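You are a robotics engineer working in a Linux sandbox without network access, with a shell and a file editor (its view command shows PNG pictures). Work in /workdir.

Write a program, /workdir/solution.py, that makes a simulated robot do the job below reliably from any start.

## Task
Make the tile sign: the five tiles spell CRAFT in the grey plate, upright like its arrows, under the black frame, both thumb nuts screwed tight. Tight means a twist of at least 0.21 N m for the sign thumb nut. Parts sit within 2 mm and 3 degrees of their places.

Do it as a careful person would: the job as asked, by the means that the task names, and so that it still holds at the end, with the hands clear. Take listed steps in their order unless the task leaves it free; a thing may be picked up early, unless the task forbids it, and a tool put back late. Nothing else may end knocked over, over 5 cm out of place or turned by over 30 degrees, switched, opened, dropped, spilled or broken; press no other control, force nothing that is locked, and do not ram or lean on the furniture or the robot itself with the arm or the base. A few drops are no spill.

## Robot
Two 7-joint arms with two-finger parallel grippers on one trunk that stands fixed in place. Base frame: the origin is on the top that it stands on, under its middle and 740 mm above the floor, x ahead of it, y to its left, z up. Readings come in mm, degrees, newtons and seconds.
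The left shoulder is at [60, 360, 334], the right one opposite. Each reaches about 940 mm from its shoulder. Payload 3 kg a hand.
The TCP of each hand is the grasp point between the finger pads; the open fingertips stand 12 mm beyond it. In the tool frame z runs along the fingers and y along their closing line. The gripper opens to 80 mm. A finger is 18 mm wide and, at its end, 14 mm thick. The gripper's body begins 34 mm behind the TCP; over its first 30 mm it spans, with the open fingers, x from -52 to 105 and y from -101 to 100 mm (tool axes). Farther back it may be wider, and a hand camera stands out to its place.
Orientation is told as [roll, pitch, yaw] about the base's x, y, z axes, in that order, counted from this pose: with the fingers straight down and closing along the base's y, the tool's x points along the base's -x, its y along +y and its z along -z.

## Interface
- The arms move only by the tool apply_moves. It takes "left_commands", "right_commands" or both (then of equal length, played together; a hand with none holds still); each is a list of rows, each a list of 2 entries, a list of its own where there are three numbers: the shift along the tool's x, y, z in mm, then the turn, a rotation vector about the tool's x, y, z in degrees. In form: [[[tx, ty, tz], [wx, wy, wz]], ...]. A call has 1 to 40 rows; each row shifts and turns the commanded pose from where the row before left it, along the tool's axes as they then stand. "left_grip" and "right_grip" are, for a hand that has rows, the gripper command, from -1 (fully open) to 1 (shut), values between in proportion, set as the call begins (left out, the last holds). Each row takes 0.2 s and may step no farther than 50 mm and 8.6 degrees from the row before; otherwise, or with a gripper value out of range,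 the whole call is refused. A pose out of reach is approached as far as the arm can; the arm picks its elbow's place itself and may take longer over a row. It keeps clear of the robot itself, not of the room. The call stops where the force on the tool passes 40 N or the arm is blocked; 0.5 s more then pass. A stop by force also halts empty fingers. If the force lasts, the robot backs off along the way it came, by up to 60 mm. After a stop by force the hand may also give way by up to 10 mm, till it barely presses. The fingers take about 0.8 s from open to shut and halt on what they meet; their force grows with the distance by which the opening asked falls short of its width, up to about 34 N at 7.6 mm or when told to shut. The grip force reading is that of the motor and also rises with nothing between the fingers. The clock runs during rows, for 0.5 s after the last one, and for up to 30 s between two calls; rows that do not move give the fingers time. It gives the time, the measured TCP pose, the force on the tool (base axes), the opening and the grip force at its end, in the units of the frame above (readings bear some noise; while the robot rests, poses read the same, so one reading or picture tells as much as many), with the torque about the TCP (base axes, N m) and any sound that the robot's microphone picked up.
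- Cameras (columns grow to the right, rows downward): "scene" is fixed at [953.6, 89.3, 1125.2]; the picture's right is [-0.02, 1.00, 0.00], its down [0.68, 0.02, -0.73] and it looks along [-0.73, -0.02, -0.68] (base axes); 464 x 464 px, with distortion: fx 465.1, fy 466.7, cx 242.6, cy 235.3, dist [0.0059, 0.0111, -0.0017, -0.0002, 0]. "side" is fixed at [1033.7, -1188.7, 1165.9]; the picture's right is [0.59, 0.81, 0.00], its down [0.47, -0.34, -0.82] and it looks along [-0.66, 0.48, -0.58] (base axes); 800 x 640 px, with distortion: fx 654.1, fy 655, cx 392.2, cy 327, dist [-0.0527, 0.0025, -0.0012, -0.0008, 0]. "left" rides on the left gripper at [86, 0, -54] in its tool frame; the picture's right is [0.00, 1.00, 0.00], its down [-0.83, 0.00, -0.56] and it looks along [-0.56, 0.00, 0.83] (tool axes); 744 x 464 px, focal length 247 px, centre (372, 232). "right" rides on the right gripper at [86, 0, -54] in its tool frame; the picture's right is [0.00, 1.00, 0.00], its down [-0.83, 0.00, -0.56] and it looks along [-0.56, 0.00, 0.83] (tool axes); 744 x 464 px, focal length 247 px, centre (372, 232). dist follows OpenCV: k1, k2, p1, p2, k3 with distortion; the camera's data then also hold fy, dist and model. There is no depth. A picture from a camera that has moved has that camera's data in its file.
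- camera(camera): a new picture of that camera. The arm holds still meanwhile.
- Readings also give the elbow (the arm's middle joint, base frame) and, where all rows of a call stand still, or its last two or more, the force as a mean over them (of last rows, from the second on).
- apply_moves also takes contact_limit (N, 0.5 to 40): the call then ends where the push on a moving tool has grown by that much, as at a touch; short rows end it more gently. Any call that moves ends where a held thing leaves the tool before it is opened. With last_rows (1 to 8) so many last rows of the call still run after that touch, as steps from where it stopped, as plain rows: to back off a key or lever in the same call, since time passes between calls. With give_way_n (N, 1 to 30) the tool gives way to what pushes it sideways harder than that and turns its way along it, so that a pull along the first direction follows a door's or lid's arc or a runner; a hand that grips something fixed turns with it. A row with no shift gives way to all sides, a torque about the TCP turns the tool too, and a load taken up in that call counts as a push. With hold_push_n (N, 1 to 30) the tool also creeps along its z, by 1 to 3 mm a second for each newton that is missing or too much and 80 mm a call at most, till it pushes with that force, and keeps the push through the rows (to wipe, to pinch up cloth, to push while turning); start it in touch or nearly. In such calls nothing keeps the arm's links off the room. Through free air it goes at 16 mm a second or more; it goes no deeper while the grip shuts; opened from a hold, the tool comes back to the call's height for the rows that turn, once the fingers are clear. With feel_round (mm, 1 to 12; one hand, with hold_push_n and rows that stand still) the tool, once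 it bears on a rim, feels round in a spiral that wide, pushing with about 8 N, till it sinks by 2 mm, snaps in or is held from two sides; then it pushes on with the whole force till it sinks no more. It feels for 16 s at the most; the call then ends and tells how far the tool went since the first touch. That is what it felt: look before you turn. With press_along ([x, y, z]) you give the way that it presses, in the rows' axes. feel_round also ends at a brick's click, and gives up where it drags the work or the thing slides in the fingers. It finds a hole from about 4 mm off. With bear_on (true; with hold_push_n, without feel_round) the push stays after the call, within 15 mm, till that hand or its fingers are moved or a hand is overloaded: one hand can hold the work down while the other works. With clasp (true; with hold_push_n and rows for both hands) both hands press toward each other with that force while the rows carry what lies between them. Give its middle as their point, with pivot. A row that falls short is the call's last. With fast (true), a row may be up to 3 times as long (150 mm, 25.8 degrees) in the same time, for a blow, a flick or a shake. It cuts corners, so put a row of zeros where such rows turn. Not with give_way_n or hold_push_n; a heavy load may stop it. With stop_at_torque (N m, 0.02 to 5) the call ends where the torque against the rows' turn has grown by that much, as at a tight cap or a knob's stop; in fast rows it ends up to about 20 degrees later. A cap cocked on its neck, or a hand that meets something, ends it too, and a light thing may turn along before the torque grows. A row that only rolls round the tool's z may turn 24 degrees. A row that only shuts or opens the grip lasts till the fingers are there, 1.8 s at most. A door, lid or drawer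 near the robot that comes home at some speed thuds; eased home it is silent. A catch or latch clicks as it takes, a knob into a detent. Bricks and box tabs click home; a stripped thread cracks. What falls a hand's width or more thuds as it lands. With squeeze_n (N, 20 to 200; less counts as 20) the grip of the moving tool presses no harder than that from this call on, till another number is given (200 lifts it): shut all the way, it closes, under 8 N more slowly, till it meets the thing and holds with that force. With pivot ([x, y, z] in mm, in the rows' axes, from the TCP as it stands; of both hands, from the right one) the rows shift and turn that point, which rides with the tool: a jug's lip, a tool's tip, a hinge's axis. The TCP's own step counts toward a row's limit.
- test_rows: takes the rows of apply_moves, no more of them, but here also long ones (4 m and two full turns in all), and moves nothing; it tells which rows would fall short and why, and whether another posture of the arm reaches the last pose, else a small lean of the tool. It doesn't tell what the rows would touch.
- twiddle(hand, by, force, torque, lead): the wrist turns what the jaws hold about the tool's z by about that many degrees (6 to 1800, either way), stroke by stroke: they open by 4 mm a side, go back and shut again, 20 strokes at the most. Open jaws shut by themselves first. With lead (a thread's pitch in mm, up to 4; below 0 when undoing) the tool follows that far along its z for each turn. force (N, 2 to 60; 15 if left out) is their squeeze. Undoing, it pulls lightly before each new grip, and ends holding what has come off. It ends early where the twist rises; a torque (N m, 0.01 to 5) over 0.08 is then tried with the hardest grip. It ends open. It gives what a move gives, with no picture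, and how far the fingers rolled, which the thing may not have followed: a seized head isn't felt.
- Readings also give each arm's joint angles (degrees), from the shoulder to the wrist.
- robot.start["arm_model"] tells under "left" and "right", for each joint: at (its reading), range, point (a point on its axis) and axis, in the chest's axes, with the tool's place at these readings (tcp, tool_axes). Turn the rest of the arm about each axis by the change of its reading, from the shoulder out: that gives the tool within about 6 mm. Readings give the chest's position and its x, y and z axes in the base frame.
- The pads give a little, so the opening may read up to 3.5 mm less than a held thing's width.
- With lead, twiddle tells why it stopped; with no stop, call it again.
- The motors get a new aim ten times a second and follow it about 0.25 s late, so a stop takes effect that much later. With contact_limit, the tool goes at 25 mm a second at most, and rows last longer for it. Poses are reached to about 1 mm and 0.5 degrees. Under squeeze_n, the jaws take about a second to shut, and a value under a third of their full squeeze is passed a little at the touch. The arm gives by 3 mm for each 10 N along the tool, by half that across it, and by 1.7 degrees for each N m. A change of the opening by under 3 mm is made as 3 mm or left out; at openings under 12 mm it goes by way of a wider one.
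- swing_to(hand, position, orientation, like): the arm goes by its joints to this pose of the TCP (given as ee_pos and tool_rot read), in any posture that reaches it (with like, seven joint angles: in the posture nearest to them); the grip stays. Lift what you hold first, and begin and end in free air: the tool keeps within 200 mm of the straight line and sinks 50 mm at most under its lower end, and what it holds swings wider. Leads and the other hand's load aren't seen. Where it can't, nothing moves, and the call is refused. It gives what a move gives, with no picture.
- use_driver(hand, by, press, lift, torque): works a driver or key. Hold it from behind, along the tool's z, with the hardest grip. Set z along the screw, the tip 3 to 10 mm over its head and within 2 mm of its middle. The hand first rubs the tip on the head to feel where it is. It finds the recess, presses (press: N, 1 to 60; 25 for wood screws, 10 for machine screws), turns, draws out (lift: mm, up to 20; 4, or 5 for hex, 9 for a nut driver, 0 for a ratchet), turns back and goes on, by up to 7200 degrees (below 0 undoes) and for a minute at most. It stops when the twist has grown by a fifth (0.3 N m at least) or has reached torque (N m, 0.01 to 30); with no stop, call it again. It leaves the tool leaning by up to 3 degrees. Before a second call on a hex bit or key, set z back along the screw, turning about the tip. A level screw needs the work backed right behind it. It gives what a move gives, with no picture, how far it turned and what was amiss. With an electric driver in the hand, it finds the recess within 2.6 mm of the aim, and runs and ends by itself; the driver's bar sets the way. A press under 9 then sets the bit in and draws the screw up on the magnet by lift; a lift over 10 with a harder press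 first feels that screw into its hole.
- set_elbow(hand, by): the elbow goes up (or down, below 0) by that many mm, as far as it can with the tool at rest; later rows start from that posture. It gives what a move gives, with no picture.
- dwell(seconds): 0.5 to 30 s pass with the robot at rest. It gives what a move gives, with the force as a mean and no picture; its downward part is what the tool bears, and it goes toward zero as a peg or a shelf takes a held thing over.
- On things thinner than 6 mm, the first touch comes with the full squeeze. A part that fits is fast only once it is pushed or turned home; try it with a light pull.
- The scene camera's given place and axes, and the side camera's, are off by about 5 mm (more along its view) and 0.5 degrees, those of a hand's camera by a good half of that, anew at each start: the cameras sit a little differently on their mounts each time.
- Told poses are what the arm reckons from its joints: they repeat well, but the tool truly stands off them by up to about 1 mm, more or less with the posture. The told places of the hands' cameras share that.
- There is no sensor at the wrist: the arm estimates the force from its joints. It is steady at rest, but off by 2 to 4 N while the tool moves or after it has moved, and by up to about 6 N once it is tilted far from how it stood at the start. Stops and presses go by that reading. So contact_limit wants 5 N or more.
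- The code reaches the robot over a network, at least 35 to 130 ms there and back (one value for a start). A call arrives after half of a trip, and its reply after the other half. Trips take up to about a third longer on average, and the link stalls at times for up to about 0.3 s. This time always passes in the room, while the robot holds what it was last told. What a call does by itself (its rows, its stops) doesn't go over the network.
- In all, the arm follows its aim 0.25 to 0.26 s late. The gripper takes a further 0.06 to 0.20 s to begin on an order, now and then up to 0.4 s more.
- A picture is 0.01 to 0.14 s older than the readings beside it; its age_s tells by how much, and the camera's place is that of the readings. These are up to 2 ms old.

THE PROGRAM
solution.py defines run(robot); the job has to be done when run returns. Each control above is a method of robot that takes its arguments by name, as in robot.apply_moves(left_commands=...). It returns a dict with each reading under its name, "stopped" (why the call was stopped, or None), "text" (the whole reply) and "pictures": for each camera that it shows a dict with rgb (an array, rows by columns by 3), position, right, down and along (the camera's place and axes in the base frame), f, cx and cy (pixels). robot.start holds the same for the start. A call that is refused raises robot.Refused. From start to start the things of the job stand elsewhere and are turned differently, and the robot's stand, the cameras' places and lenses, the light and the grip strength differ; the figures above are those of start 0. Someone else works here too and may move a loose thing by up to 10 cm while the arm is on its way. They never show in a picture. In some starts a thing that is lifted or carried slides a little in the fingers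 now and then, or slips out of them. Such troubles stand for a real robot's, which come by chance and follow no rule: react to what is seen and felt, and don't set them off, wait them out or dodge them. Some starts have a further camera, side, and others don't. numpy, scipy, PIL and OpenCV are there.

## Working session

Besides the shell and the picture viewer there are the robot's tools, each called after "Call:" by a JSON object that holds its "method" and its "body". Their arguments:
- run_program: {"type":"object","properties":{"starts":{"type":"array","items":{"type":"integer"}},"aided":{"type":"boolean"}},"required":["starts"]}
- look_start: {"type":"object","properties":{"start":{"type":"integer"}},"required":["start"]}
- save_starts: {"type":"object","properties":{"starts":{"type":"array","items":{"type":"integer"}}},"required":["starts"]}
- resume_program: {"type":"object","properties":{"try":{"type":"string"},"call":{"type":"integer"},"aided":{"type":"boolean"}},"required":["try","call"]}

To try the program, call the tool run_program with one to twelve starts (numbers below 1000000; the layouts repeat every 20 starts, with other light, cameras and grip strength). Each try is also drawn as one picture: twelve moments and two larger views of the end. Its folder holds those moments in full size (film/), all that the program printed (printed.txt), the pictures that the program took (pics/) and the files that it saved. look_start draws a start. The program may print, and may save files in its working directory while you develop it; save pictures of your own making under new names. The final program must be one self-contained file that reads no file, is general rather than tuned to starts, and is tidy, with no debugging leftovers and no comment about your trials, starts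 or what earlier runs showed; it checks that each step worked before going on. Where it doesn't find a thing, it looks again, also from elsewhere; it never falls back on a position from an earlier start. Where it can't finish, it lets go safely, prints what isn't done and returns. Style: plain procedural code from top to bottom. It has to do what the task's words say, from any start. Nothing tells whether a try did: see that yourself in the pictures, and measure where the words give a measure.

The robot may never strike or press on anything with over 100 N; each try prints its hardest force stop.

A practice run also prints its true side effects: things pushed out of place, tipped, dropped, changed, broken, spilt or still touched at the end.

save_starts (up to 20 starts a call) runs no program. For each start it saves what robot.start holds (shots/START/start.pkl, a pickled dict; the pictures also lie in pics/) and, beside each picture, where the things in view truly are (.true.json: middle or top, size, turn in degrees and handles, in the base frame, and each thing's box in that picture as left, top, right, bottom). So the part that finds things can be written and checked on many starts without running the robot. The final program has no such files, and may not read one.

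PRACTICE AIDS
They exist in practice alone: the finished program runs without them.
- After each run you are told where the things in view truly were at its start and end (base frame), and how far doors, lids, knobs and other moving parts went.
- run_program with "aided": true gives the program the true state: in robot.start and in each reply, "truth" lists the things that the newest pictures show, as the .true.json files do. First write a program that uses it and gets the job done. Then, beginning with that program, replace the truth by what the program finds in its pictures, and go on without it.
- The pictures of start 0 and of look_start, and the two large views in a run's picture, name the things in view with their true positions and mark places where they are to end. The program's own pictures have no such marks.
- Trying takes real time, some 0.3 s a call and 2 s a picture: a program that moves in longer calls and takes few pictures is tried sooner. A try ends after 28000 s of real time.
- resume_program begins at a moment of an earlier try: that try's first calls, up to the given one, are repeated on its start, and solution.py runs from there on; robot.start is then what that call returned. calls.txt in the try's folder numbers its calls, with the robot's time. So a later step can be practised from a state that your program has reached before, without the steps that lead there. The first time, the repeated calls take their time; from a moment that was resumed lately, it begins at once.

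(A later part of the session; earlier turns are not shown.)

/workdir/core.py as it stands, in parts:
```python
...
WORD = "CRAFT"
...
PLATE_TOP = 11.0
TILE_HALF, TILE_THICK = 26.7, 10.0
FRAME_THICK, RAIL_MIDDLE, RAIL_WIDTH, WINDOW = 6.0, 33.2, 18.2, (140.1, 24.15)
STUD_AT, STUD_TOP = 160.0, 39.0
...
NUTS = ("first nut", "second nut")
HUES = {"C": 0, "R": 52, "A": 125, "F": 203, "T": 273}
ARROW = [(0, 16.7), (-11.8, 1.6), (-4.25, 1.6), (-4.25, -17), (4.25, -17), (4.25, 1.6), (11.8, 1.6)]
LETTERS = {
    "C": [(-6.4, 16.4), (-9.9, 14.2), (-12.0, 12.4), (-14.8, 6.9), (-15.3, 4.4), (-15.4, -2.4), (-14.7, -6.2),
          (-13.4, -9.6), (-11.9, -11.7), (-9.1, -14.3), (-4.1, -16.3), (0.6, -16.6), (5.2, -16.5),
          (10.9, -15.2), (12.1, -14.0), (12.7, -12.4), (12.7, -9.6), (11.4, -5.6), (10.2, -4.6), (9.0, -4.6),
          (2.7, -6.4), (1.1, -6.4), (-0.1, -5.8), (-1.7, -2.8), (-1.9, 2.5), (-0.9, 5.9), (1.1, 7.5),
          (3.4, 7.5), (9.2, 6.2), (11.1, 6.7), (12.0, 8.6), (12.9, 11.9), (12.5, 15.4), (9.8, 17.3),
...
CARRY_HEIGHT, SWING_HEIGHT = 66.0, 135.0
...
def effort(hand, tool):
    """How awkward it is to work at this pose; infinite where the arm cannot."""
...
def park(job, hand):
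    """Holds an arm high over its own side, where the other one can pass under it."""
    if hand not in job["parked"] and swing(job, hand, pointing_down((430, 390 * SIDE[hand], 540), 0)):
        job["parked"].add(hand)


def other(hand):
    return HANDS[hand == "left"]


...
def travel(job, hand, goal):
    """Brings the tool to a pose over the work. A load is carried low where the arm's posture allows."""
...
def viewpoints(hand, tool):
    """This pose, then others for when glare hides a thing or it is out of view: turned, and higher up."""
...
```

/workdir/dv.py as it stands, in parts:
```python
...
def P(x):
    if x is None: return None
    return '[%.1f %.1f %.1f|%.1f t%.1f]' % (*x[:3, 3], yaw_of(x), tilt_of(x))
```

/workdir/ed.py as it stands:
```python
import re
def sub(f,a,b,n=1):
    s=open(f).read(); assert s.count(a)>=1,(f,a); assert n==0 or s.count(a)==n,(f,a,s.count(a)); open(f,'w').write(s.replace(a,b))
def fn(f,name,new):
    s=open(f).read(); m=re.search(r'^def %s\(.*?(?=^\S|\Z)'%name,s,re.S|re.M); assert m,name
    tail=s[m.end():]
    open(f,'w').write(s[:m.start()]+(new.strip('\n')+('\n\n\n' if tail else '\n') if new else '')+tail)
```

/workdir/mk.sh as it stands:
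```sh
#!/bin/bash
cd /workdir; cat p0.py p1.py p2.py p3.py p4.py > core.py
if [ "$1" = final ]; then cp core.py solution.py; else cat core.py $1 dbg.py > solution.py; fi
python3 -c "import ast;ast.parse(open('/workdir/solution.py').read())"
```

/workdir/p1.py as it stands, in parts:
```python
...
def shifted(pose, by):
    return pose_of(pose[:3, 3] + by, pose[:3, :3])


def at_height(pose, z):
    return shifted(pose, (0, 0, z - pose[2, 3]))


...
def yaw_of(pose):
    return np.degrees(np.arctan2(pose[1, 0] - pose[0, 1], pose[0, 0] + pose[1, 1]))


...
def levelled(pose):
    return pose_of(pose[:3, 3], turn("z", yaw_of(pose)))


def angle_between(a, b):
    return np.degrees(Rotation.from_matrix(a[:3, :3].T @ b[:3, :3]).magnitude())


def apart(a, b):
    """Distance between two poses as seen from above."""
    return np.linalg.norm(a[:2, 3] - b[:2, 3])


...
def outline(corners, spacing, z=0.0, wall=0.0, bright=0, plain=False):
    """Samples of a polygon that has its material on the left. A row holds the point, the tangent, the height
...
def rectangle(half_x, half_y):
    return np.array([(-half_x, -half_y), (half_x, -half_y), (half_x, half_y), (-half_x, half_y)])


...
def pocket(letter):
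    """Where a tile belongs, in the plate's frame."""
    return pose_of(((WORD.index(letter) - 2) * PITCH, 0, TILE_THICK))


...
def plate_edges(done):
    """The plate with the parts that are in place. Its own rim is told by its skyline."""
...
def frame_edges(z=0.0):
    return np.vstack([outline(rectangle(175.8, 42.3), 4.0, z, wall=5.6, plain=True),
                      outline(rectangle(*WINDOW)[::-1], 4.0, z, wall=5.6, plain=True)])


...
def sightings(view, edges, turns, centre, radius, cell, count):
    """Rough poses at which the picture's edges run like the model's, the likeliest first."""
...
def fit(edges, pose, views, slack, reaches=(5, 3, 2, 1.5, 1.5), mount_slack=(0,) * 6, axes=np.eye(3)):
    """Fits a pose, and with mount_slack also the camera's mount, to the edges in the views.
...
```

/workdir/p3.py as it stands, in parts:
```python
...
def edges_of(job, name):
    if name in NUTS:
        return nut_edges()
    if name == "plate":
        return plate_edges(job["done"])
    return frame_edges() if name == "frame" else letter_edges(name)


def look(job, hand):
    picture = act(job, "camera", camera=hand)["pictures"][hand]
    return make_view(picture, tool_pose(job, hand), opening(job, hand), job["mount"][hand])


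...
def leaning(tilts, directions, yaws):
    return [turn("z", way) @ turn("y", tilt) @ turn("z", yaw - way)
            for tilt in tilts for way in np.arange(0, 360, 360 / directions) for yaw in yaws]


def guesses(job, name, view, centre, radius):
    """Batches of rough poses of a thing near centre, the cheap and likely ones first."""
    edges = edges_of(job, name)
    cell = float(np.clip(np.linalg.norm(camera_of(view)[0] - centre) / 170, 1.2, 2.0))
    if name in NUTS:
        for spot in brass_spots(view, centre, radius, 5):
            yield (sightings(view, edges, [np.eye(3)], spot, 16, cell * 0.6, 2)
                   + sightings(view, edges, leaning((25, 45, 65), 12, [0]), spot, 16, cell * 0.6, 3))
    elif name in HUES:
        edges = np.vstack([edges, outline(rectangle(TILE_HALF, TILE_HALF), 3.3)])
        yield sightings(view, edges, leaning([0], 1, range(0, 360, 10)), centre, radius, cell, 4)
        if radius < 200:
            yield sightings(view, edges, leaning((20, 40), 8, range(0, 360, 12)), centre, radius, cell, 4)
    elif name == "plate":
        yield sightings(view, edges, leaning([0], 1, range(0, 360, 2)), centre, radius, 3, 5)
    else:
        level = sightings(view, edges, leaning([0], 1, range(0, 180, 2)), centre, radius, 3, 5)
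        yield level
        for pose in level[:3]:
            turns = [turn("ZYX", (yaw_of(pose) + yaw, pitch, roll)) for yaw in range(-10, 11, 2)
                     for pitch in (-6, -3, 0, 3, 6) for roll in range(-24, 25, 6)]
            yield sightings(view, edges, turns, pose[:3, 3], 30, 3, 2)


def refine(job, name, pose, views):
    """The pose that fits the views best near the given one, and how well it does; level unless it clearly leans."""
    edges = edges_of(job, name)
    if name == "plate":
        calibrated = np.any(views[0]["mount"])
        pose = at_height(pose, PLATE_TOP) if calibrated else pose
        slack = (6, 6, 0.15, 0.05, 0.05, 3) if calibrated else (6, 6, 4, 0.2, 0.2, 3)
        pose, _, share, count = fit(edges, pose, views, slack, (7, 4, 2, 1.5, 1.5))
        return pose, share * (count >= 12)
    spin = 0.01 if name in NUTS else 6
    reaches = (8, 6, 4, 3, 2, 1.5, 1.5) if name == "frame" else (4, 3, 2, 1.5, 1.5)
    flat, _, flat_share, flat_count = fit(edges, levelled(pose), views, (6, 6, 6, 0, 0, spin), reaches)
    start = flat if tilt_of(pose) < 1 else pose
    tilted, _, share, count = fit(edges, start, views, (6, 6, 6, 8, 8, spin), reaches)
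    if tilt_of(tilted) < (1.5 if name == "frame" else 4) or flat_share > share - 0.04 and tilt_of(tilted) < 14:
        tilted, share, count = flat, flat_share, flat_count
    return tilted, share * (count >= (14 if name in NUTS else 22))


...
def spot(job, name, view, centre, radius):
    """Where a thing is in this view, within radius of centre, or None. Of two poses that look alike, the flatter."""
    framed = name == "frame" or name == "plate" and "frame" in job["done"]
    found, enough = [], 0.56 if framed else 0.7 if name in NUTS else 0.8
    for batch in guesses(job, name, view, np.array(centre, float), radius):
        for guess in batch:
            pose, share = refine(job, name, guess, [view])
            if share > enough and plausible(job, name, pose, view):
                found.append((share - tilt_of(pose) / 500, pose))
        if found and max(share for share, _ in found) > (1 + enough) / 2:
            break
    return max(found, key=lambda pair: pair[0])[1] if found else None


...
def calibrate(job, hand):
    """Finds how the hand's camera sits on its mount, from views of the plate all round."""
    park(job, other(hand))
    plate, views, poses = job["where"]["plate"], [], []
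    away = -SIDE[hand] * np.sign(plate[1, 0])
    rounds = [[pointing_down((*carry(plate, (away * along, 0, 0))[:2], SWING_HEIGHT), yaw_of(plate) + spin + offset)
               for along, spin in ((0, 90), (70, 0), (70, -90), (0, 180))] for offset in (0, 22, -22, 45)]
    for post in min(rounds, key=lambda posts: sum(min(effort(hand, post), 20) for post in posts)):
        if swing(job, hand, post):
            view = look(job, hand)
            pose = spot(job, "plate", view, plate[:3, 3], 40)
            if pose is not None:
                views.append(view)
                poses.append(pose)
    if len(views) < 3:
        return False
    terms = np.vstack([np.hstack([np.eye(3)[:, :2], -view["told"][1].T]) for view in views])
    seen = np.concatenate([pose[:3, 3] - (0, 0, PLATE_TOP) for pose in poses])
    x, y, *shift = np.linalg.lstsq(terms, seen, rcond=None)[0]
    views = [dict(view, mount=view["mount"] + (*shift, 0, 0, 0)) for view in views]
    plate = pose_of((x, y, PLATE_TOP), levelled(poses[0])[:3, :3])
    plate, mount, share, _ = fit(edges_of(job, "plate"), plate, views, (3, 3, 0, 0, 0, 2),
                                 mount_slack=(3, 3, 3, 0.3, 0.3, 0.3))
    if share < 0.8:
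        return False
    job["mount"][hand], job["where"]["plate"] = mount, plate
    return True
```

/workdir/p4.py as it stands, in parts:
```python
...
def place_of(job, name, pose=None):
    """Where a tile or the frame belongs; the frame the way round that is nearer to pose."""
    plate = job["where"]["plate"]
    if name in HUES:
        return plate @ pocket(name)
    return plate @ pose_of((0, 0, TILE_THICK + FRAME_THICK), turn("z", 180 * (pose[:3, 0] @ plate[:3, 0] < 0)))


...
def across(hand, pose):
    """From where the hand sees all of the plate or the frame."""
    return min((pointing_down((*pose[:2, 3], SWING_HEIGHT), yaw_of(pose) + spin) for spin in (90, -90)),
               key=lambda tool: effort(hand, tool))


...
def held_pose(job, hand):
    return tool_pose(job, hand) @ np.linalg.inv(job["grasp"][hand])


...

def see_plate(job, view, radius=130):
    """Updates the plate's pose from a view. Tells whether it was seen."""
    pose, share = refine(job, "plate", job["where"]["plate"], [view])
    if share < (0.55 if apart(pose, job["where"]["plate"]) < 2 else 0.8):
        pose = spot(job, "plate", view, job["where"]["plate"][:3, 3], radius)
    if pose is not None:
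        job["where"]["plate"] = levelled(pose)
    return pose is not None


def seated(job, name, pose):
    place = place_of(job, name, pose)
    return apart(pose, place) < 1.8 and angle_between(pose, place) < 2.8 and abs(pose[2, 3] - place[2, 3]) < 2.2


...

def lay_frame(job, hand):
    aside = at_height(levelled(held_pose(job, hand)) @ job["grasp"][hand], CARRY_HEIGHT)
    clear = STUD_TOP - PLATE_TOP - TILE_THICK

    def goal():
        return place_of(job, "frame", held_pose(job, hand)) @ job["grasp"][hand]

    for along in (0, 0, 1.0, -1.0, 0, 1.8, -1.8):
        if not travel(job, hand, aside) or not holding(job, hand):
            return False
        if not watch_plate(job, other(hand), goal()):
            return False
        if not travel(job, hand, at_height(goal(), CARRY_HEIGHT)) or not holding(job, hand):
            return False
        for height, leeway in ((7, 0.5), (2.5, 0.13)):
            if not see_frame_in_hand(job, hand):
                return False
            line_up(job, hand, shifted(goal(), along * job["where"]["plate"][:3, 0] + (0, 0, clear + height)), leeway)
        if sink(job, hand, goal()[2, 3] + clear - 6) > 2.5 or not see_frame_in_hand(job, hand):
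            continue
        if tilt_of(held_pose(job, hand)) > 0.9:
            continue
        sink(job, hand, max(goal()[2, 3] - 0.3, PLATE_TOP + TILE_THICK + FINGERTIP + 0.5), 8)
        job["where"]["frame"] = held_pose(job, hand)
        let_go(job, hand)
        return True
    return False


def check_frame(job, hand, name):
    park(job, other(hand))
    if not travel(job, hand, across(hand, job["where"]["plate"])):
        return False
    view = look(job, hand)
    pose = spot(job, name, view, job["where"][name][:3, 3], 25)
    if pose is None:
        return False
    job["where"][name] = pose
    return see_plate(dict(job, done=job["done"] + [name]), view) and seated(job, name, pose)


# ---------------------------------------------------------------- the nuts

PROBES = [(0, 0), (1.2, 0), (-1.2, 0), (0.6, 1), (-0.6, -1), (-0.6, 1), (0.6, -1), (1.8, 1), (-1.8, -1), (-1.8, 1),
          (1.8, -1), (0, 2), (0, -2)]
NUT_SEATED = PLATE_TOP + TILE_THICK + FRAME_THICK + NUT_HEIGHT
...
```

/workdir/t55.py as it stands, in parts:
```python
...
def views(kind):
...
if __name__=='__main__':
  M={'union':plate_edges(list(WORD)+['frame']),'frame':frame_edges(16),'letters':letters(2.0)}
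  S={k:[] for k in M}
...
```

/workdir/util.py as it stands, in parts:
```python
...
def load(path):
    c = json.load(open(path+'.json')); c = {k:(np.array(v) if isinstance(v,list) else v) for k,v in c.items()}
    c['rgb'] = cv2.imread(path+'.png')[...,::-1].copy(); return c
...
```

View /workdir/v/a.png

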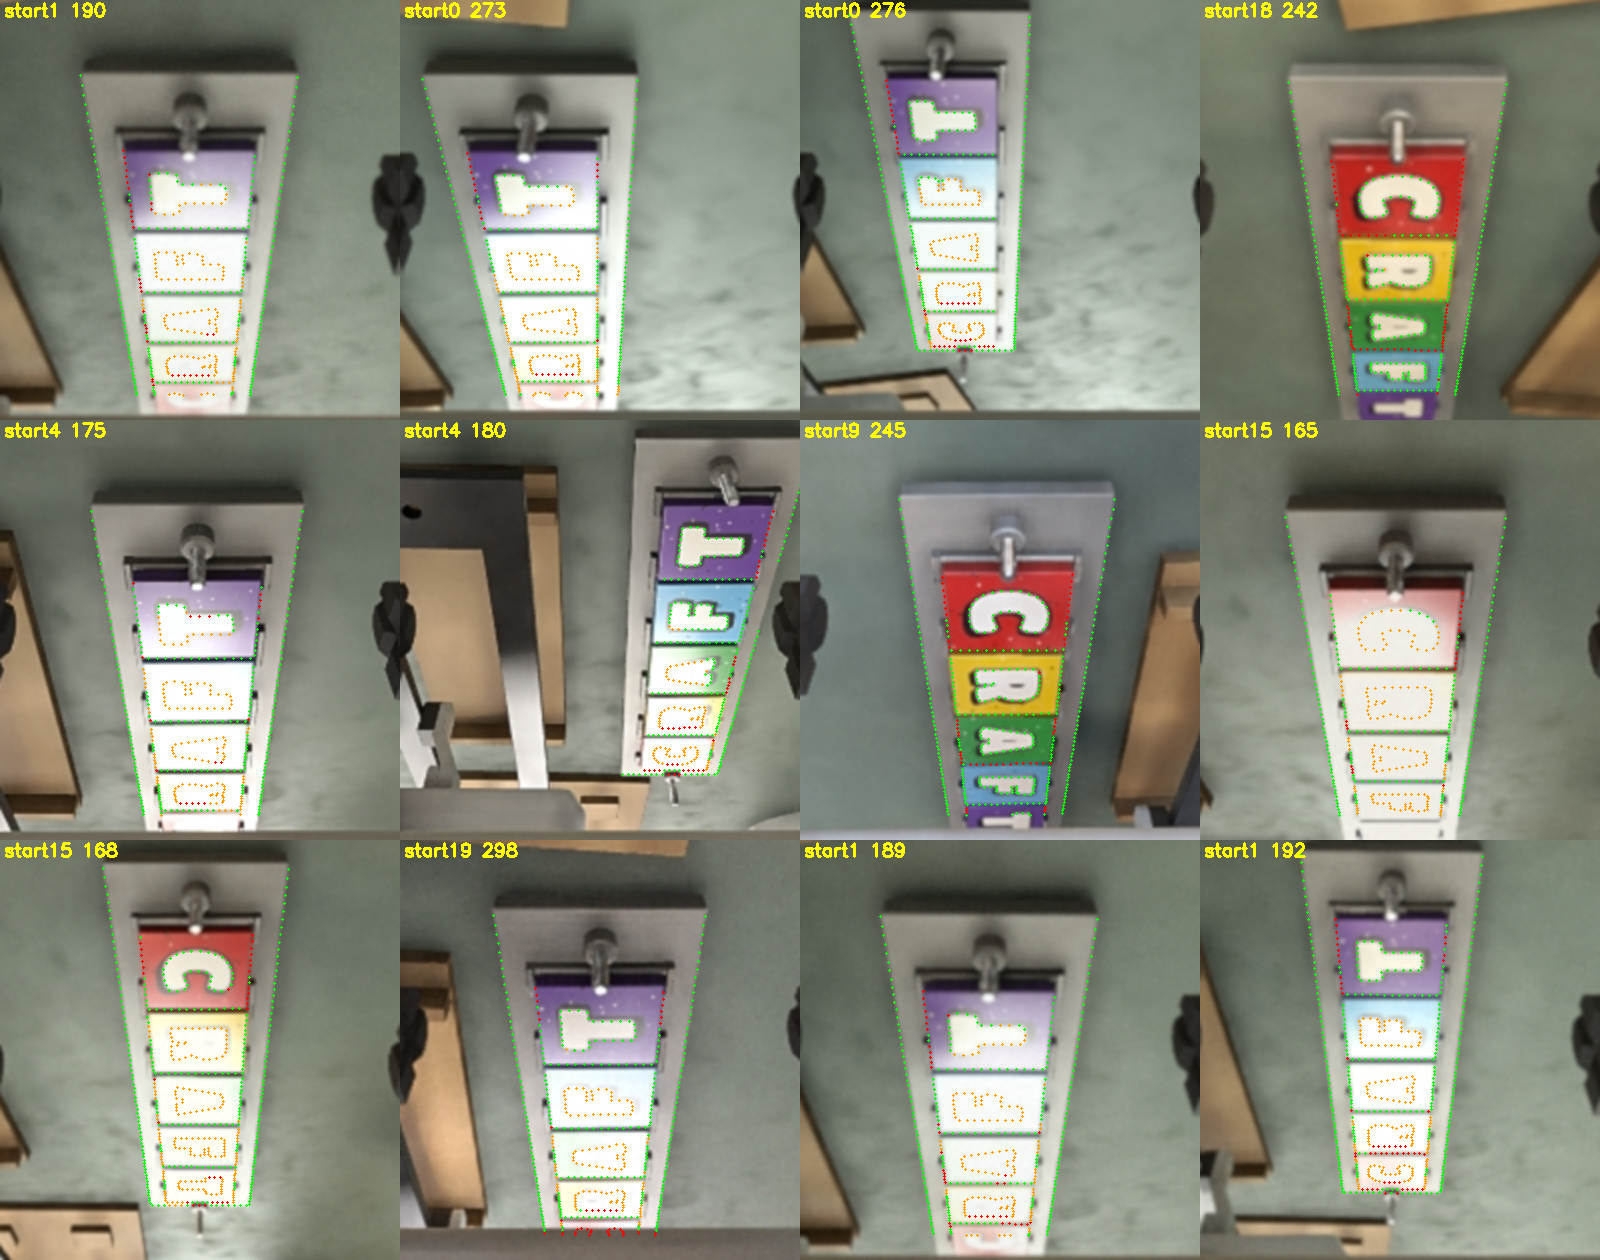

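```bash
cd /workdir && cat > e2.py <<'E'
from ed import *
fn('p1.py','plate_edges','''def plate_models(done):
    """Two ways to tell the plate with the parts that are in place, since glare may spoil either."""
    spacing = 2.0 if "frame" in done else 4.0
    marks = np.vstack([outline(LETTERS[letter] + pocket(letter)[:2, 3], spacing, TILE_THICK, bright=1) if letter in done
                       else outline(ARROW + pocket(letter)[:2, 3], 2.5, bright=-1) for letter in WORD])
    if "frame" in done:
        return marks, frame_edges(TILE_THICK + FRAME_THICK)
    skyline, rim = outline(rectangle(175.7, 42.2), 5.0, -0.7, wall=0.1), outline(rectangle(175.7, 42.2), 3.0, -0.7)
    return np.vstack([skyline, marks]), np.vstack([rim, marks])
''')
sub('p3.py','''        return plate_edges(job["done"])''','''        return np.vstack(plate_models(job["done"]))''')
sub('p3.py','''        yield sightings(view, edges, leaning([0], 1, range(0, 360, 2)), centre, radius, 3, 5)
    else:''','''        yaws = yaw_of(job["where"][name]) + np.arange(-60, 61, 2) if name in job["where"] else range(0, 360, 2)
        yield sightings(view, edges, leaning([0], 1, yaws), centre, radius, 3, 5)
    else:''')
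sub('p3.py','''    edges = edges_of(job, name)
    if name == "plate":
        calibrated''','''    if name == "plate":
        calibrated''')
sub('p3.py','''        pose, _, share, count = fit(edges, pose, views, slack, (7, 4, 2, 1.5, 1.5))
        return pose, share * (count >= 12)
    spin = 0.01 if name in NUTS else 6''','''        fits = [fit(edges, pose, views, slack, (7, 4, 2, 1.5, 1.5)) for edges in plate_models(job["done"])]
        return max(((pose, share * min(count / 24, 1) - 0.1 * rank) for rank, (pose, _, share, count) in enumerate(fits)),
                   key=lambda pair: pair[1])
    edges, spin = edges_of(job, name), 0.01 if name in NUTS else 6''')
sub('p3.py','''fit(edges_of(job, "plate"), plate, views, (3, 3, 0, 0, 0, 2),''','''fit(plate_models(job["done"])[0], plate, views, (3, 3, 0, 0, 0, 2),''')
E
python3 e2.py; ./mk.sh; cat > t57.py <<'E'
from t55 import *
for kind in sys.argv[1].split(','):
  T=[];F=[]
  for i,(r,v,d,t) in enumerate(views(kind)):
    if kind=='tile' and i%2: continue
    job=d['job']; job['where']['plate']=t
    q,s=refine(job,'plate',t,[v]); s0=s if apart(q,t)<3 else -1
    best={True:(0,None),False:(0,None)}
    for off in ((0,0,0),(60,40,0)):
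      for b in guesses(job,'plate',v,t[:3,3]+off,130):
        for g in b:
            p,s=refine(job,'plate',g,[v]); ok=apart(p,t)<4 and angle_between(p,t)<2
            if s>best[ok][0]: best[ok]=(s,p)
    T.append((s0,best[True][0])); F.append(best[False][0])
    if best[False][0]>0.55 or s0<0.55 or best[True][0]<0.6: print(kind,r,v['id'],'z%.0f'%v['tool'][2,3],'refine %.2f true %.2f false %.2f'%(s0,best[True][0],best[False][0]),P(t),P(best[False][1]))
  B=[-1,.3,.4,.5,.55,.6,.7,.8,1.01]
  print(kind,'refine',np.histogram(np.array(T)[:,0],B)[0],'search',np.histogram(np.array(T)[:,1],B)[0],'false',np.histogram(F,B)[0])
E
python3 t57.py watch,framed > o1.txt & python3 t57.py tile > o2.txt; wait; cat o1.txt o2.txt
```

```text
watch 029_start10 205 z101 refine 0.81 true 0.81 false 0.60 [405.0 120.0 11.0|92.0 t0.0] [404.7 136.5 11.0|91.7 t0.0]
watch 029_start15 165 z101 refine 0.90 true 0.90 false 0.59 [241.0 -69.0 11.0|98.0 t0.0] [243.0 -81.9 10.9|97.5 t0.0]
watch 030_start15 172 z100 refine 0.90 true 0.90 false 0.61 [240.0 -69.0 11.0|98.0 t0.0] [243.0 -82.3 10.9|97.7 t0.0]
watch refine [ 0  0  0  0  0  2  8 27] search [ 0  0  0  0  0  2  8 27] false [ 0  4 22  8  2  1  0  0]
framed 026_start1 227 z78 refine 0.78 true 0.56 false 0.18 [388.0 -65.0 11.0|91.0 t0.0] [396.0 -106.3 11.0|91.0 t0.0]
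framed 028_start0 436 z78 refine 0.27 true 0.00 false 0.64 [345.0 47.0 11.0|90.0 t0.0] [344.2 43.0 11.0|89.5 t0.0]
framed 029_start15 263 z78 refine 0.00 true 0.00 false 0.01 [127.0 -44.0 11.0|54.0 t0.0] [79.8 -173.9 11.0|48.9 t0.0]
framed 030_start12 314 z78 refine 0.54 true 0.54 false 0.16 [399.0 125.0 11.0|86.0 t0.0] [387.9 -2.8 11.0|86.4 t0.0]
framed refine [ 2  0  0  1  0  2 12 93] search [ 2  0  0  1  1  2 12 92] false [83 19  6  1  0  1  0  0]
tile 026_start1 37 z66 refine 0.98 true 0.98 false 0.66 [388.0 -65.0 11.0|91.0 t0.0] [389.5 -123.3 10.9|91.3 t0.0]
tile 026_start1 67 z66 refine 0.96 true 0.96 false 0.70 [388.0 -65.0 11.0|91.0 t0.0] [386.9 -5.6 10.9|91.3 t0.0]
tile 026_start1 121 z66 refine 0.83 true 0.83 false 0.74 [388.0 -65.0 11.0|91.0 t0.0] [389.2 -122.8 10.8|91.3 t0.0]
tile 028_start0 38 z66 refine 0.81 true 0.81 false 0.81 [345.0 45.0 11.0|90.0 t0.0] [344.3 -13.1 10.8|90.2 t0.0]
tile 028_start0 72 z66 refine 0.85 true 0.85 false 0.99 [345.0 45.0 11.0|90.0 t0.0] [343.9 103.4 10.7|90.2 t0.0]
tile 028_start0 100 z66 refine 0.71 true 0.71 false 0.71 [345.0 45.0 11.0|90.0 t0.0] [343.9 103.1 10.8|90.1 t0.0]
tile 028_start0 212 z66 refine 0.52 true 0.52 false 0.57 [345.0 45.0 11.0|90.0 t0.0] [343.6 103.2 10.9|90.2 t0.0]
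tile 028_start0 254 z66 refine 0.59 true 0.59 false 0.28 [345.0 45.0 11.0|90.0 t0.0] [344.1 23.5 11.0|90.2 t0.0]
tile 028_start18 169 z66 refine 0.60 true 0.60 false 0.66 [264.0 -57.0 11.0|-89.0 t0.0] [265.3 -114.5 10.5|-89.1 t0.2]
tile 028_start9 38 z66 refine 1.00 true 1.00 false 1.00 [399.0 38.0 11.0|87.0 t0.0] [405.8 153.4 10.9|87.0 t0.0]
tile 028_start9 62 z66 refine 0.97 true 0.97 false 0.58 [399.0 38.0 11.0|87.0 t0.0] [397.0 -20.1 10.8|87.0 t0.0]
tile 028_start9 89 z66 refine 0.82 true 0.82 false 0.79 [399.0 38.0 11.0|87.0 t0.0] [403.0 95.5 10.7|87.0 t0.0]
tile 028_start9 147 z66 refine 0.99 true 0.99 false 0.94 [399.0 38.0 11.0|87.0 t0.0] [396.9 -20.5 10.8|87.1 t0.0]
tile 029_start10 87 z67 refine 0.51 true 0.51 false 0.37 [404.0 119.0 11.0|92.0 t0.0] [406.9 61.5 10.9|92.0 t0.0]
tile 029_start10 118 z66 refine 0.57 true 0.57 false 0.45 [404.0 119.0 11.0|92.0 t0.0] [406.7 61.8 10.8|92.0 t0.0]
tile 029_start10 155 z66 refine 0.58 true 0.58 false 0.53 [404.0 119.0 11.0|92.0 t0.0] [402.4 177.6 10.8|92.0 t0.0]
tile 029_start10 182 z67 refine 0.42 true 0.42 false 0.38 [405.0 120.0 11.0|92.0 t0.0] [406.6 77.8 10.9|91.7 t0.0]
tile 029_start11 56 z66 refine 1.00 true 1.00 false 0.66 [403.0 73.0 11.0|98.0 t0.0] [410.3 15.9 10.9|97.4 t0.0]
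tile 029_start11 78 z66 refine 0.82 true 0.82 false 0.71 [403.0 73.0 11.0|98.0 t0.0] [394.9 131.7 10.9|97.3 t0.0]
tile 029_start11 101 z66 refine 0.79 true 0.79 false 0.79 [403.0 73.0 11.0|98.0 t0.0] [395.1 130.4 10.8|97.3 t0.0]
tile 029_start11 223 z67 refine 0.32 true 0.32 false 0.37 [403.0 73.0 11.0|98.0 t0.0] [403.8 59.2 10.9|97.4 t0.0]
tile 029_start15 38 z66 refine 1.00 true 1.00 false 1.00 [240.0 -69.0 11.0|98.0 t0.0] [248.1 -126.4 11.0|97.6 t0.0]
tile 029_start15 60 z66 refine 1.00 true 1.00 false 0.65 [240.0 -69.0 11.0|98.0 t0.0] [248.2 -125.9 10.8|97.7 t0.0]
tile 029_start15 82 z66 refine 0.96 true 0.96 false 0.61 [240.0 -69.0 11.0|98.0 t0.0] [247.8 -126.1 10.8|97.7 t0.0]
tile 029_start18 71 z66 refine 0.97 true 0.97 false 0.91 [264.0 -57.0 11.0|-89.0 t0.0] [263.3 1.7 10.8|-89.1 t0.0]
tile 029_start18 98 z66 refine 0.98 true 0.98 false 0.69 [264.0 -57.0 11.0|-89.0 t0.0] [263.7 1.6 10.8|-89.1 t0.0]
tile 029_start18 125 z66 refine 0.88 true 0.88 false 0.63 [264.0 -57.0 11.0|-89.0 t0.0] [263.6 1.7 10.9|-89.1 t0.0]
tile 029_start18 160 z67 refine 0.82 true 0.83 false 0.97 [264.0 -57.0 11.0|-89.0 t0.0] [263.6 1.6 10.8|-89.1 t0.0]
tile 029_start19 55 z66 refine 1.00 true 1.00 false 0.69 [389.0 -78.0 11.0|93.0 t0.0] [388.6 -47.9 10.9|92.9 t0.0]
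tile 029_start19 78 z66 refine 0.95 true 0.97 false 0.63 [391.0 -78.0 11.0|94.0 t0.0] [393.6 -136.2 10.9|93.9 t0.0]
tile 029_start19 162 z66 refine 0.83 true 0.83 false 0.95 [391.0 -78.0 11.0|94.0 t0.0] [394.6 -136.6 10.9|93.5 t0.0]
tile 029_start19 186 z66 refine 1.00 true 1.00 false 0.77 [391.0 -78.0 11.0|94.0 t0.0] [394.4 -136.7 10.9|93.4 t0.0]
tile 029_start2 37 z66 refine 0.91 true 0.91 false 0.92 [262.0 41.0 11.0|-93.0 t0.0] [265.1 99.4 10.9|-92.9 t0.0]
tile 029_start2 59 z66 refine 0.94 true 0.95 false 0.82 [262.0 41.0 11.0|-93.0 t0.0] [259.1 -16.5 10.8|-92.9 t0.0]
tile 029_start2 154 z66 refine 0.81 true 0.81 false 0.66 [262.0 41.0 11.0|-93.0 t0.0] [265.7 97.0 10.8|-93.0 t0.0]
tile 029_start2 183 z66 refine 0.52 true 0.52 false 0.41 [262.0 41.0 11.0|-93.0 t0.0] [266.8 140.6 10.9|-92.8 t0.0]
tile 029_start7 38 z66 refine 0.99 true 0.99 false 0.66 [404.0 65.0 11.0|83.0 t0.0] [397.1 7.8 10.9|82.7 t0.0]
tile 029_start7 62 z66 refine 0.99 true 0.99 false 0.59 [404.0 65.0 11.0|83.0 t0.0] [411.4 123.0 10.8|82.7 t0.0]
tile 029_start7 85 z66 refine 0.90 true 0.90 false 0.77 [405.0 65.0 11.0|83.0 t0.0] [410.8 122.3 10.9|82.9 t0.0]
tile 029_start7 141 z66 refine 0.92 true 0.92 false 0.84 [405.0 65.0 11.0|83.0 t0.0] [397.1 7.1 10.9|82.7 t0.0]
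tile 029_start9 44 z66 refine 0.87 true 0.87 false 1.00 [399.0 38.0 11.0|87.0 t0.0] [404.9 154.0 10.8|87.2 t0.0]
tile 029_start9 66 z66 refine 0.90 true 0.90 false 0.75 [399.0 38.0 11.0|87.0 t0.0] [402.1 96.0 10.7|87.3 t0.0]
tile 029_start9 94 z66 refine 0.48 true 0.48 false 0.50 [399.0 38.0 11.0|87.0 t0.0] [397.0 -20.4 10.8|87.3 t0.0]
tile 029_start9 150 z66 refine 0.66 true 0.66 false 0.82 [399.0 38.0 11.0|87.0 t0.0] [402.7 95.4 10.8|87.3 t0.1]
tile 029_start9 177 z66 refine 0.45 true 0.45 false 0.52 [399.0 38.0 11.0|87.0 t0.0] [399.5 22.8 10.9|87.3 t0.0]
tile 030_start1 37 z67 refine 0.98 true 0.98 false 0.65 [388.0 -65.0 11.0|91.0 t0.0] [389.5 -123.0 10.9|91.5 t0.0]
tile 030_start1 67 z66 refine 0.90 true 0.90 false 0.70 [388.0 -65.0 11.0|91.0 t0.0] [386.6 -6.0 10.9|91.5 t0.0]
tile 030_start1 121 z66 refine 0.83 true 0.83 false 0.78 [388.0 -65.0 11.0|91.0 t0.0] [389.6 -122.9 10.9|91.5 t0.0]
tile 030_start12 38 z66 refine 1.00 true 1.00 false 0.67 [400.0 124.0 11.0|86.0 t0.0] [394.9 66.9 10.8|85.9 t0.0]
tile 030_start12 62 z66 refine 1.00 true 1.00 false 0.73 [400.0 124.0 11.0|86.0 t0.0] [403.5 182.2 10.8|85.9 t0.0]
tile 030_start12 85 z66 refine 0.97 true 0.97 false 0.72 [399.0 124.0 11.0|86.0 t0.0] [395.2 67.8 10.9|85.9 t0.0]
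tile 030_start12 142 z67 refine 0.96 true 0.96 false 1.00 [399.0 124.0 11.0|86.0 t0.0] [395.3 67.9 10.8|86.0 t0.0]
tile 030_start15 150 z67 refine 0.26 true 0.26 false 0.14 [240.0 -69.0 11.0|98.0 t0.0] [233.4 -24.6 11.0|97.9 t0.0]
tile 030_start18 37 z67 refine 0.99 true 0.99 false 0.97 [264.0 -57.0 11.0|-89.0 t0.0] [263.2 1.3 10.8|-89.3 t0.0]
tile 030_start18 66 z66 refine 0.97 true 0.97 false 0.69 [264.0 -57.0 11.0|-89.0 t0.0] [263.6 1.4 10.7|-89.3 t0.0]
tile 030_start18 93 z65 refine 0.89 true 0.89 false 0.67 [264.0 -57.0 11.0|-89.0 t0.0] [263.9 1.6 11.0|-89.3 t0.0]
tile 030_start18 128 z66 refine 0.98 true 0.98 false 0.97 [264.0 -57.0 11.0|-89.0 t0.0] [263.7 1.6 10.9|-89.3 t0.0]
tile 030_start18 156 z66 refine 0.57 true 0.57 false 0.16 [264.0 -56.0 11.0|-89.0 t0.0] [428.7 -54.9 11.0|-99.3 t0.0]
tile 030_start3 38 z66 refine 0.87 true 0.87 false 1.00 [255.0 -61.0 11.0|-88.0 t0.0] [256.7 -120.5 11.0|-88.1 t0.0]
tile 030_start3 61 z66 refine 1.00 true 1.00 false 0.68 [255.0 -61.0 11.0|-88.0 t0.0] [253.5 -3.1 10.9|-88.3 t0.0]
tile 030_start3 148 z66 refine 0.77 true 0.77 false 0.61 [255.0 -61.0 11.0|-88.0 t0.0] [257.3 -119.3 10.7|-88.2 t0.0]
tile 030_start5 79 z66 refine 0.55 true 0.55 false 0.70 [247.0 31.0 11.0|-91.0 t0.0] [245.3 -27.2 10.9|-91.6 t0.0]
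tile 030_start5 106 z66 refine 0.81 true 0.81 false 0.58 [247.0 31.0 11.0|-91.0 t0.0] [245.4 -28.2 10.8|-91.5 t0.1]
tile 030_start5 136 z66 refine 0.62 true 0.62 false 0.55 [247.0 31.0 11.0|-91.0 t0.0] [245.3 -27.0 10.8|-91.6 t0.1]
tile 030_start5 163 z66 refine 0.39 true 0.39 false 0.42 [247.0 31.0 11.0|-91.0 t0.0] [247.5 45.5 10.8|-91.6 t0.0]
tile 030_start6 37 z66 refine 0.99 true 0.99 false 1.00 [435.0 12.0 11.0|100.0 t0.0] [413.5 126.4 10.9|100.3 t0.0]
tile 030_start6 60 z65 refine 0.97 true 0.97 false 0.86 [435.0 12.0 11.0|100.0 t0.0] [424.9 68.9 10.9|100.3 t0.0]
tile 030_start6 89 z66 refine 0.73 true 0.74 false 0.93 [435.0 12.0 11.0|100.0 t0.0] [456.6 -102.0 10.8|100.5 t0.0]
tile 030_start6 114 z66 refine 0.97 true 0.97 false 0.82 [435.0 12.0 11.0|100.0 t0.0] [445.4 -45.2 10.9|100.3 t0.0]
tile 030_start6 151 z66 refine 0.56 true 0.56 false 0.20 [435.0 12.0 11.0|100.0 t0.0] [431.5 38.1 11.0|100.6 t0.0]
tile 030_start8 52 z66 refine 0.86 true 0.86 false 1.00 [251.0 -74.0 11.0|-96.0 t0.0] [247.4 -132.9 11.0|-95.6 t0.0]
tile 030_start8 100 z66 refine 0.86 true 0.86 false 0.56 [251.0 -74.0 11.0|-96.0 t0.0] [247.4 -133.0 10.9|-95.6 t0.0]
tile refine [ 1  2  3  4  6 15 18 65] search [ 1  2  3  4  6 15 17 66] false [24 19  6  5  7 19 12 22]
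```

```bash
cd /workdir && cat > t58.py <<'E'
import pickle,glob,numpy as np,sys
for rd in sorted(glob.glob('runs/02[5689]*')+glob.glob('runs/03*')):
    prev={}; 
    fs=sorted(glob.glob(rd+'/v*.pkl'))
    touched=set()
    for f in fs:
        d=pickle.load(open(f,'rb')); job=d['job']
        if not d['truth']: continue
        held=set(x for x in job['held'].values() if x)
        NM={'red letter tile':'C','yellow letter tile':'R','green letter tile':'A','blue letter tile':'F','purple letter tile':'T','sign plate':'plate','sign frame':'frame'}
        touched|=held
        for t in d['truth']:
            if 'nut' in t['name']:
                key='nut+' if t['centre'][1]>0 else 'nut-'
                if touched&{'first nut','second nut'}: continue
            else: key=NM.get(t['name'],t['name'])
            if key in touched: continue
            c=np.array(t['centre'])
            if key in prev and np.linalg.norm(c-prev[key][0])>6: print(rd,d['n'],key,prev[key],c,t.get('yaw'),job['done'])
            prev[key]=(c,t.get('yaw'),d['n'])
E
python3 t58.py
```

```text
runs/025_start0 151 F (array([238., 388.,  20.]), 84.0, 131) [456. 215.   5.] 84.0 ['C', 'R', 'A']
runs/025_start0 203 T (array([ 207., -268.,   20.]), 105.0, 183) [ 407. -214.    5.] 105.0 ['C', 'R', 'A', 'F']
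runs/025_start0 214 T (array([ 407., -214.,    5.]), 105.0, 203) [365.  34.  26.] 95.0 ['C', 'R', 'A', 'F']
runs/025_start0 311 frame rest board (array([196.,  17.,  10.]), 97.0, 300) [185.  17.  10.] 94.0 ['C', 'R', 'A', 'F', 'T']
runs/025_start1 163 T (array([ 259., -363.,   20.]), 89.0, 143) [ 506. -180.    5.] 89.0 ['C', 'R', 'A', 'F']
runs/026_start1 156 T (array([ 259., -363.,   20.]), 89.0, 136) [ 505. -180.    5.] 89.0 ['C', 'R', 'A', 'F']
runs/026_start1 344 plate (array([385., -69.,  19.]), 91.0, 324) [375. -73.  19.] 86.0 ['C', 'R', 'A', 'F', 'T', 'frame']
runs/028_start0 118 A (array([ 229., -355.,   20.]), -165.0, 107) [293. -29.  15.] 91.0 ['C', 'R']
runs/028_start0 144 A (array([293., -29.,  15.]), 91.0, 125) [455. -29.   5.] 91.0 ['C', 'R']
runs/028_start0 192 F (array([238., 388.,  20.]), 84.0, 172) [456. 215.   5.] 84.0 ['C', 'R', 'A']
runs/028_start0 239 T (array([ 207., -268.,   20.]), 105.0, 219) [ 407. -215.    5.] 105.0 ['C', 'R', 'A', 'F']
runs/028_start4 207 nut+ (array([390., 464.,   8.]), 172.0, 201) [446. 457.   8.] 169.0 ['C', 'R', 'A', 'F', 'T', 'frame']
runs/028_start9 138 F (array([303., 397.,  20.]), 80.0, 109) [520. 164.   5.] 81.0 ['C', 'R', 'A']
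runs/029_start11 174 F (array([292., 437.,  20.]), 86.0, 144) [499. 185.   5.] 89.0 ['C', 'R', 'A']
runs/029_start15 241 plate (array([241., -68.,  19.]), 98.0, 210) [127. -44.  19.] 54.0 ['C', 'R', 'A', 'F', 'T', 'frame']
runs/029_start19 41 C (array([275., 168.,  20.]), -1.0, 30) [299.  96.  31.] 18.0 []
runs/029_start19 147 A (array([ 265., -424.,   20.]), -175.0, 134) [ 383. -436.   13.] 163.0 ['C', 'R']
runs/029_start19 220 T (array([ 256., -334.,   20.]), 95.0, 200) [ 512. -175.    5.] 95.0 ['C', 'R', 'A', 'F']
runs/029_start19 334 nut+ (array([356., 189.,  16.]), -128.0, 323) [345. 188.  16.] -133.0 ['C', 'R', 'A', 'F', 'T', 'frame']
runs/029_start7 132 F (array([287., 447.,  20.]), 88.0, 103) [530. 150.   5.] 83.0 ['C', 'R', 'A']
runs/029_start9 130 F (array([303., 397.,  20.]), 80.0, 101) [520. 165.   5.] 81.0 ['C', 'R', 'A']
runs/030_start1 155 T (array([ 259., -363.,   20.]), 89.0, 135) [ 505. -181.    5.] 89.0 ['C', 'R', 'A', 'F']
runs/030_start12 133 F (array([285., 475.,  20.]), 90.0, 103) [515. 164.   5.] 87.0 ['C', 'R', 'A']
```

```bash
cd /workdir && cat > e3.py <<'E'
from ed import *
fn('p4.py','see_plate','''def see_plate(job, view):
    """Updates the plate's pose from a view, and tells whether it was seen. Its pockets look alike from nearby,
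    so a plate that has been moved is only sought from high up."""
    old = job["where"]["plate"]
    pose, share = refine(job, "plate", old, [view])
    if share < (0.55 if apart(pose, old) < 2 else 0.75):
        pose = spot(job, "plate", view, old[:3, 3], 150) if view["tool"][2, 3] > SWING_HEIGHT else None
    if pose is not None:
        job["where"]["plate"] = levelled(pose)
    return pose is not None
''')
fn('p4.py','seated','''def seated(job, name, pose):
    place, play = place_of(job, name, pose), 3.0 if name == "frame" else 1.8
    return apart(pose, place) < play and angle_between(pose, place) < 2.8 and abs(pose[2, 3] - place[2, 3]) < 2.2
''')
fn('p4.py','check_frame','''def check_frame(job, hand, name):
    """Tells whether the frame lies flat on the tiles with the word in the middle of its window."""
    park(job, other(hand))
    word = plate_models([*WORD, name])[0]
    for post in viewpoints(hand, across(hand, job["where"]["plate"])):
        if travel(job, hand, post):
            view = look(job, hand)
            pose = spot(job, name, view, job["where"][name][:3, 3], 25)
            plate, _, share, count = fit(word, job["where"]["plate"], [view], (6, 6, 0.3, 0, 0, 3), (7, 4, 2, 1.5, 1.5))
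            if pose is not None:
                job["where"][name] = pose
                if share > 0.55 and count > 24:
                    job["where"]["plate"] = plate
                    return seated(job, name, pose)
    return False
''')
sub('p4.py','''def lay_frame(job, hand):
    aside = at_height(levelled(held_pose(job, hand)) @ job["grasp"][hand], CARRY_HEIGHT)
    clear = STUD_TOP - PLATE_TOP - TILE_THICK
''','''def beside_plate(job, hand):
    """Where the hand can hold the frame level without hiding the plate."""
    plate, frame = job["where"]["plate"], levelled(held_pose(job, hand))
    tool = at_height(frame @ job["grasp"][hand], CARRY_HEIGHT)
    offset = (frame[:3, 3] - plate[:3, 3]) @ plate[:3, 1]
    return tool if abs(offset) > 110 else min((shifted(tool, (to - offset) * plate[:3, 1]) for to in (-135, 135)),
                                              key=lambda pose: effort(hand, pose))


def lay_frame(job, hand):
    """Threads the held frame on both studs while the other hand watches. Tells whether it came so far."""
    aside, clear = beside_plate(job, hand), STUD_TOP - PLATE_TOP - TILE_THICK
''')
sub('p3.py','''    framed = name == "frame" or name == "plate" and "frame" in job["done"]
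    found, enough = [], 0.56 if framed else 0.7 if name in NUTS else 0.8
''','''    found, enough = [], 0.56 if name == "frame" else 0.8 if name in HUES else 0.72
''')
E
python3 e3.py; ./mk.sh; for r in runs/029* runs/030*; do echo -n "${r:5}: "; ./lg ${r:5} 200 | sed -n '/>bring  frame/,/^bring/p' | awk '/>lay_frame/{printf " ["} /sink/{printf "%s ", $NF} /see_frame_in_hand.*False/{printf "NOSEE "} /^ lay_frame/{printf "%s]", $NF} /check_frame/{printf "=%s", $NF}' | cut -c1-200; echo; done
```

```text
029_start10:  [-0.36 0.10 True]=True

029_start11:  [1.26 1.07 1.06 True]=True

029_start15:  [0.49 0.20 True]=True

029_start18:  [1.10 5.30 5.90 2.13 2.87 2.97 3.23 False]2.17  [5.24 5.37 6.23 5.27 0.13 0.30 True]=True

029_start19:  [0.80 0.40 True]=True

029_start2:  [0.20 -0.10 True]=True

029_start7:  [4.12 0.42 -0.20 True]=True

029_start9:  [0.76 0.10 True]=True

030_start1:  [3.51 -0.47 0.10 True]=False [0.07 -0.07 5.21 True]=False [False]2.98  [False]2.96  [False]3.02  [False]3.07  [False]3.02  [False]2.77  [False]3.30  [False]2.94  [False]2.82  [False]3.32  [False]2.92

030_start12:  [-0.19 0.00 True]=True

030_start15:  [1.70 -0.10 True]=True

030_start18:  [0.41 0.30 True]=True

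030_start3:  [0.19 0.00 True]=False [0.28 0.00 True]=True

030_start5:  [0.37 -0.20 True]=True

030_start6:  [0.03 -0.10 True]=False [False]3.06  [False]3.10  [False]2.96  [False]3.16  [False]2.86  [False]2.96  [False]2.80  [False]3.04  [False]2.66  [False]2.90  [False]3.07  [False]3.16  [False]18.72 

030_start8:  [0.35 0.40 True]=True
```

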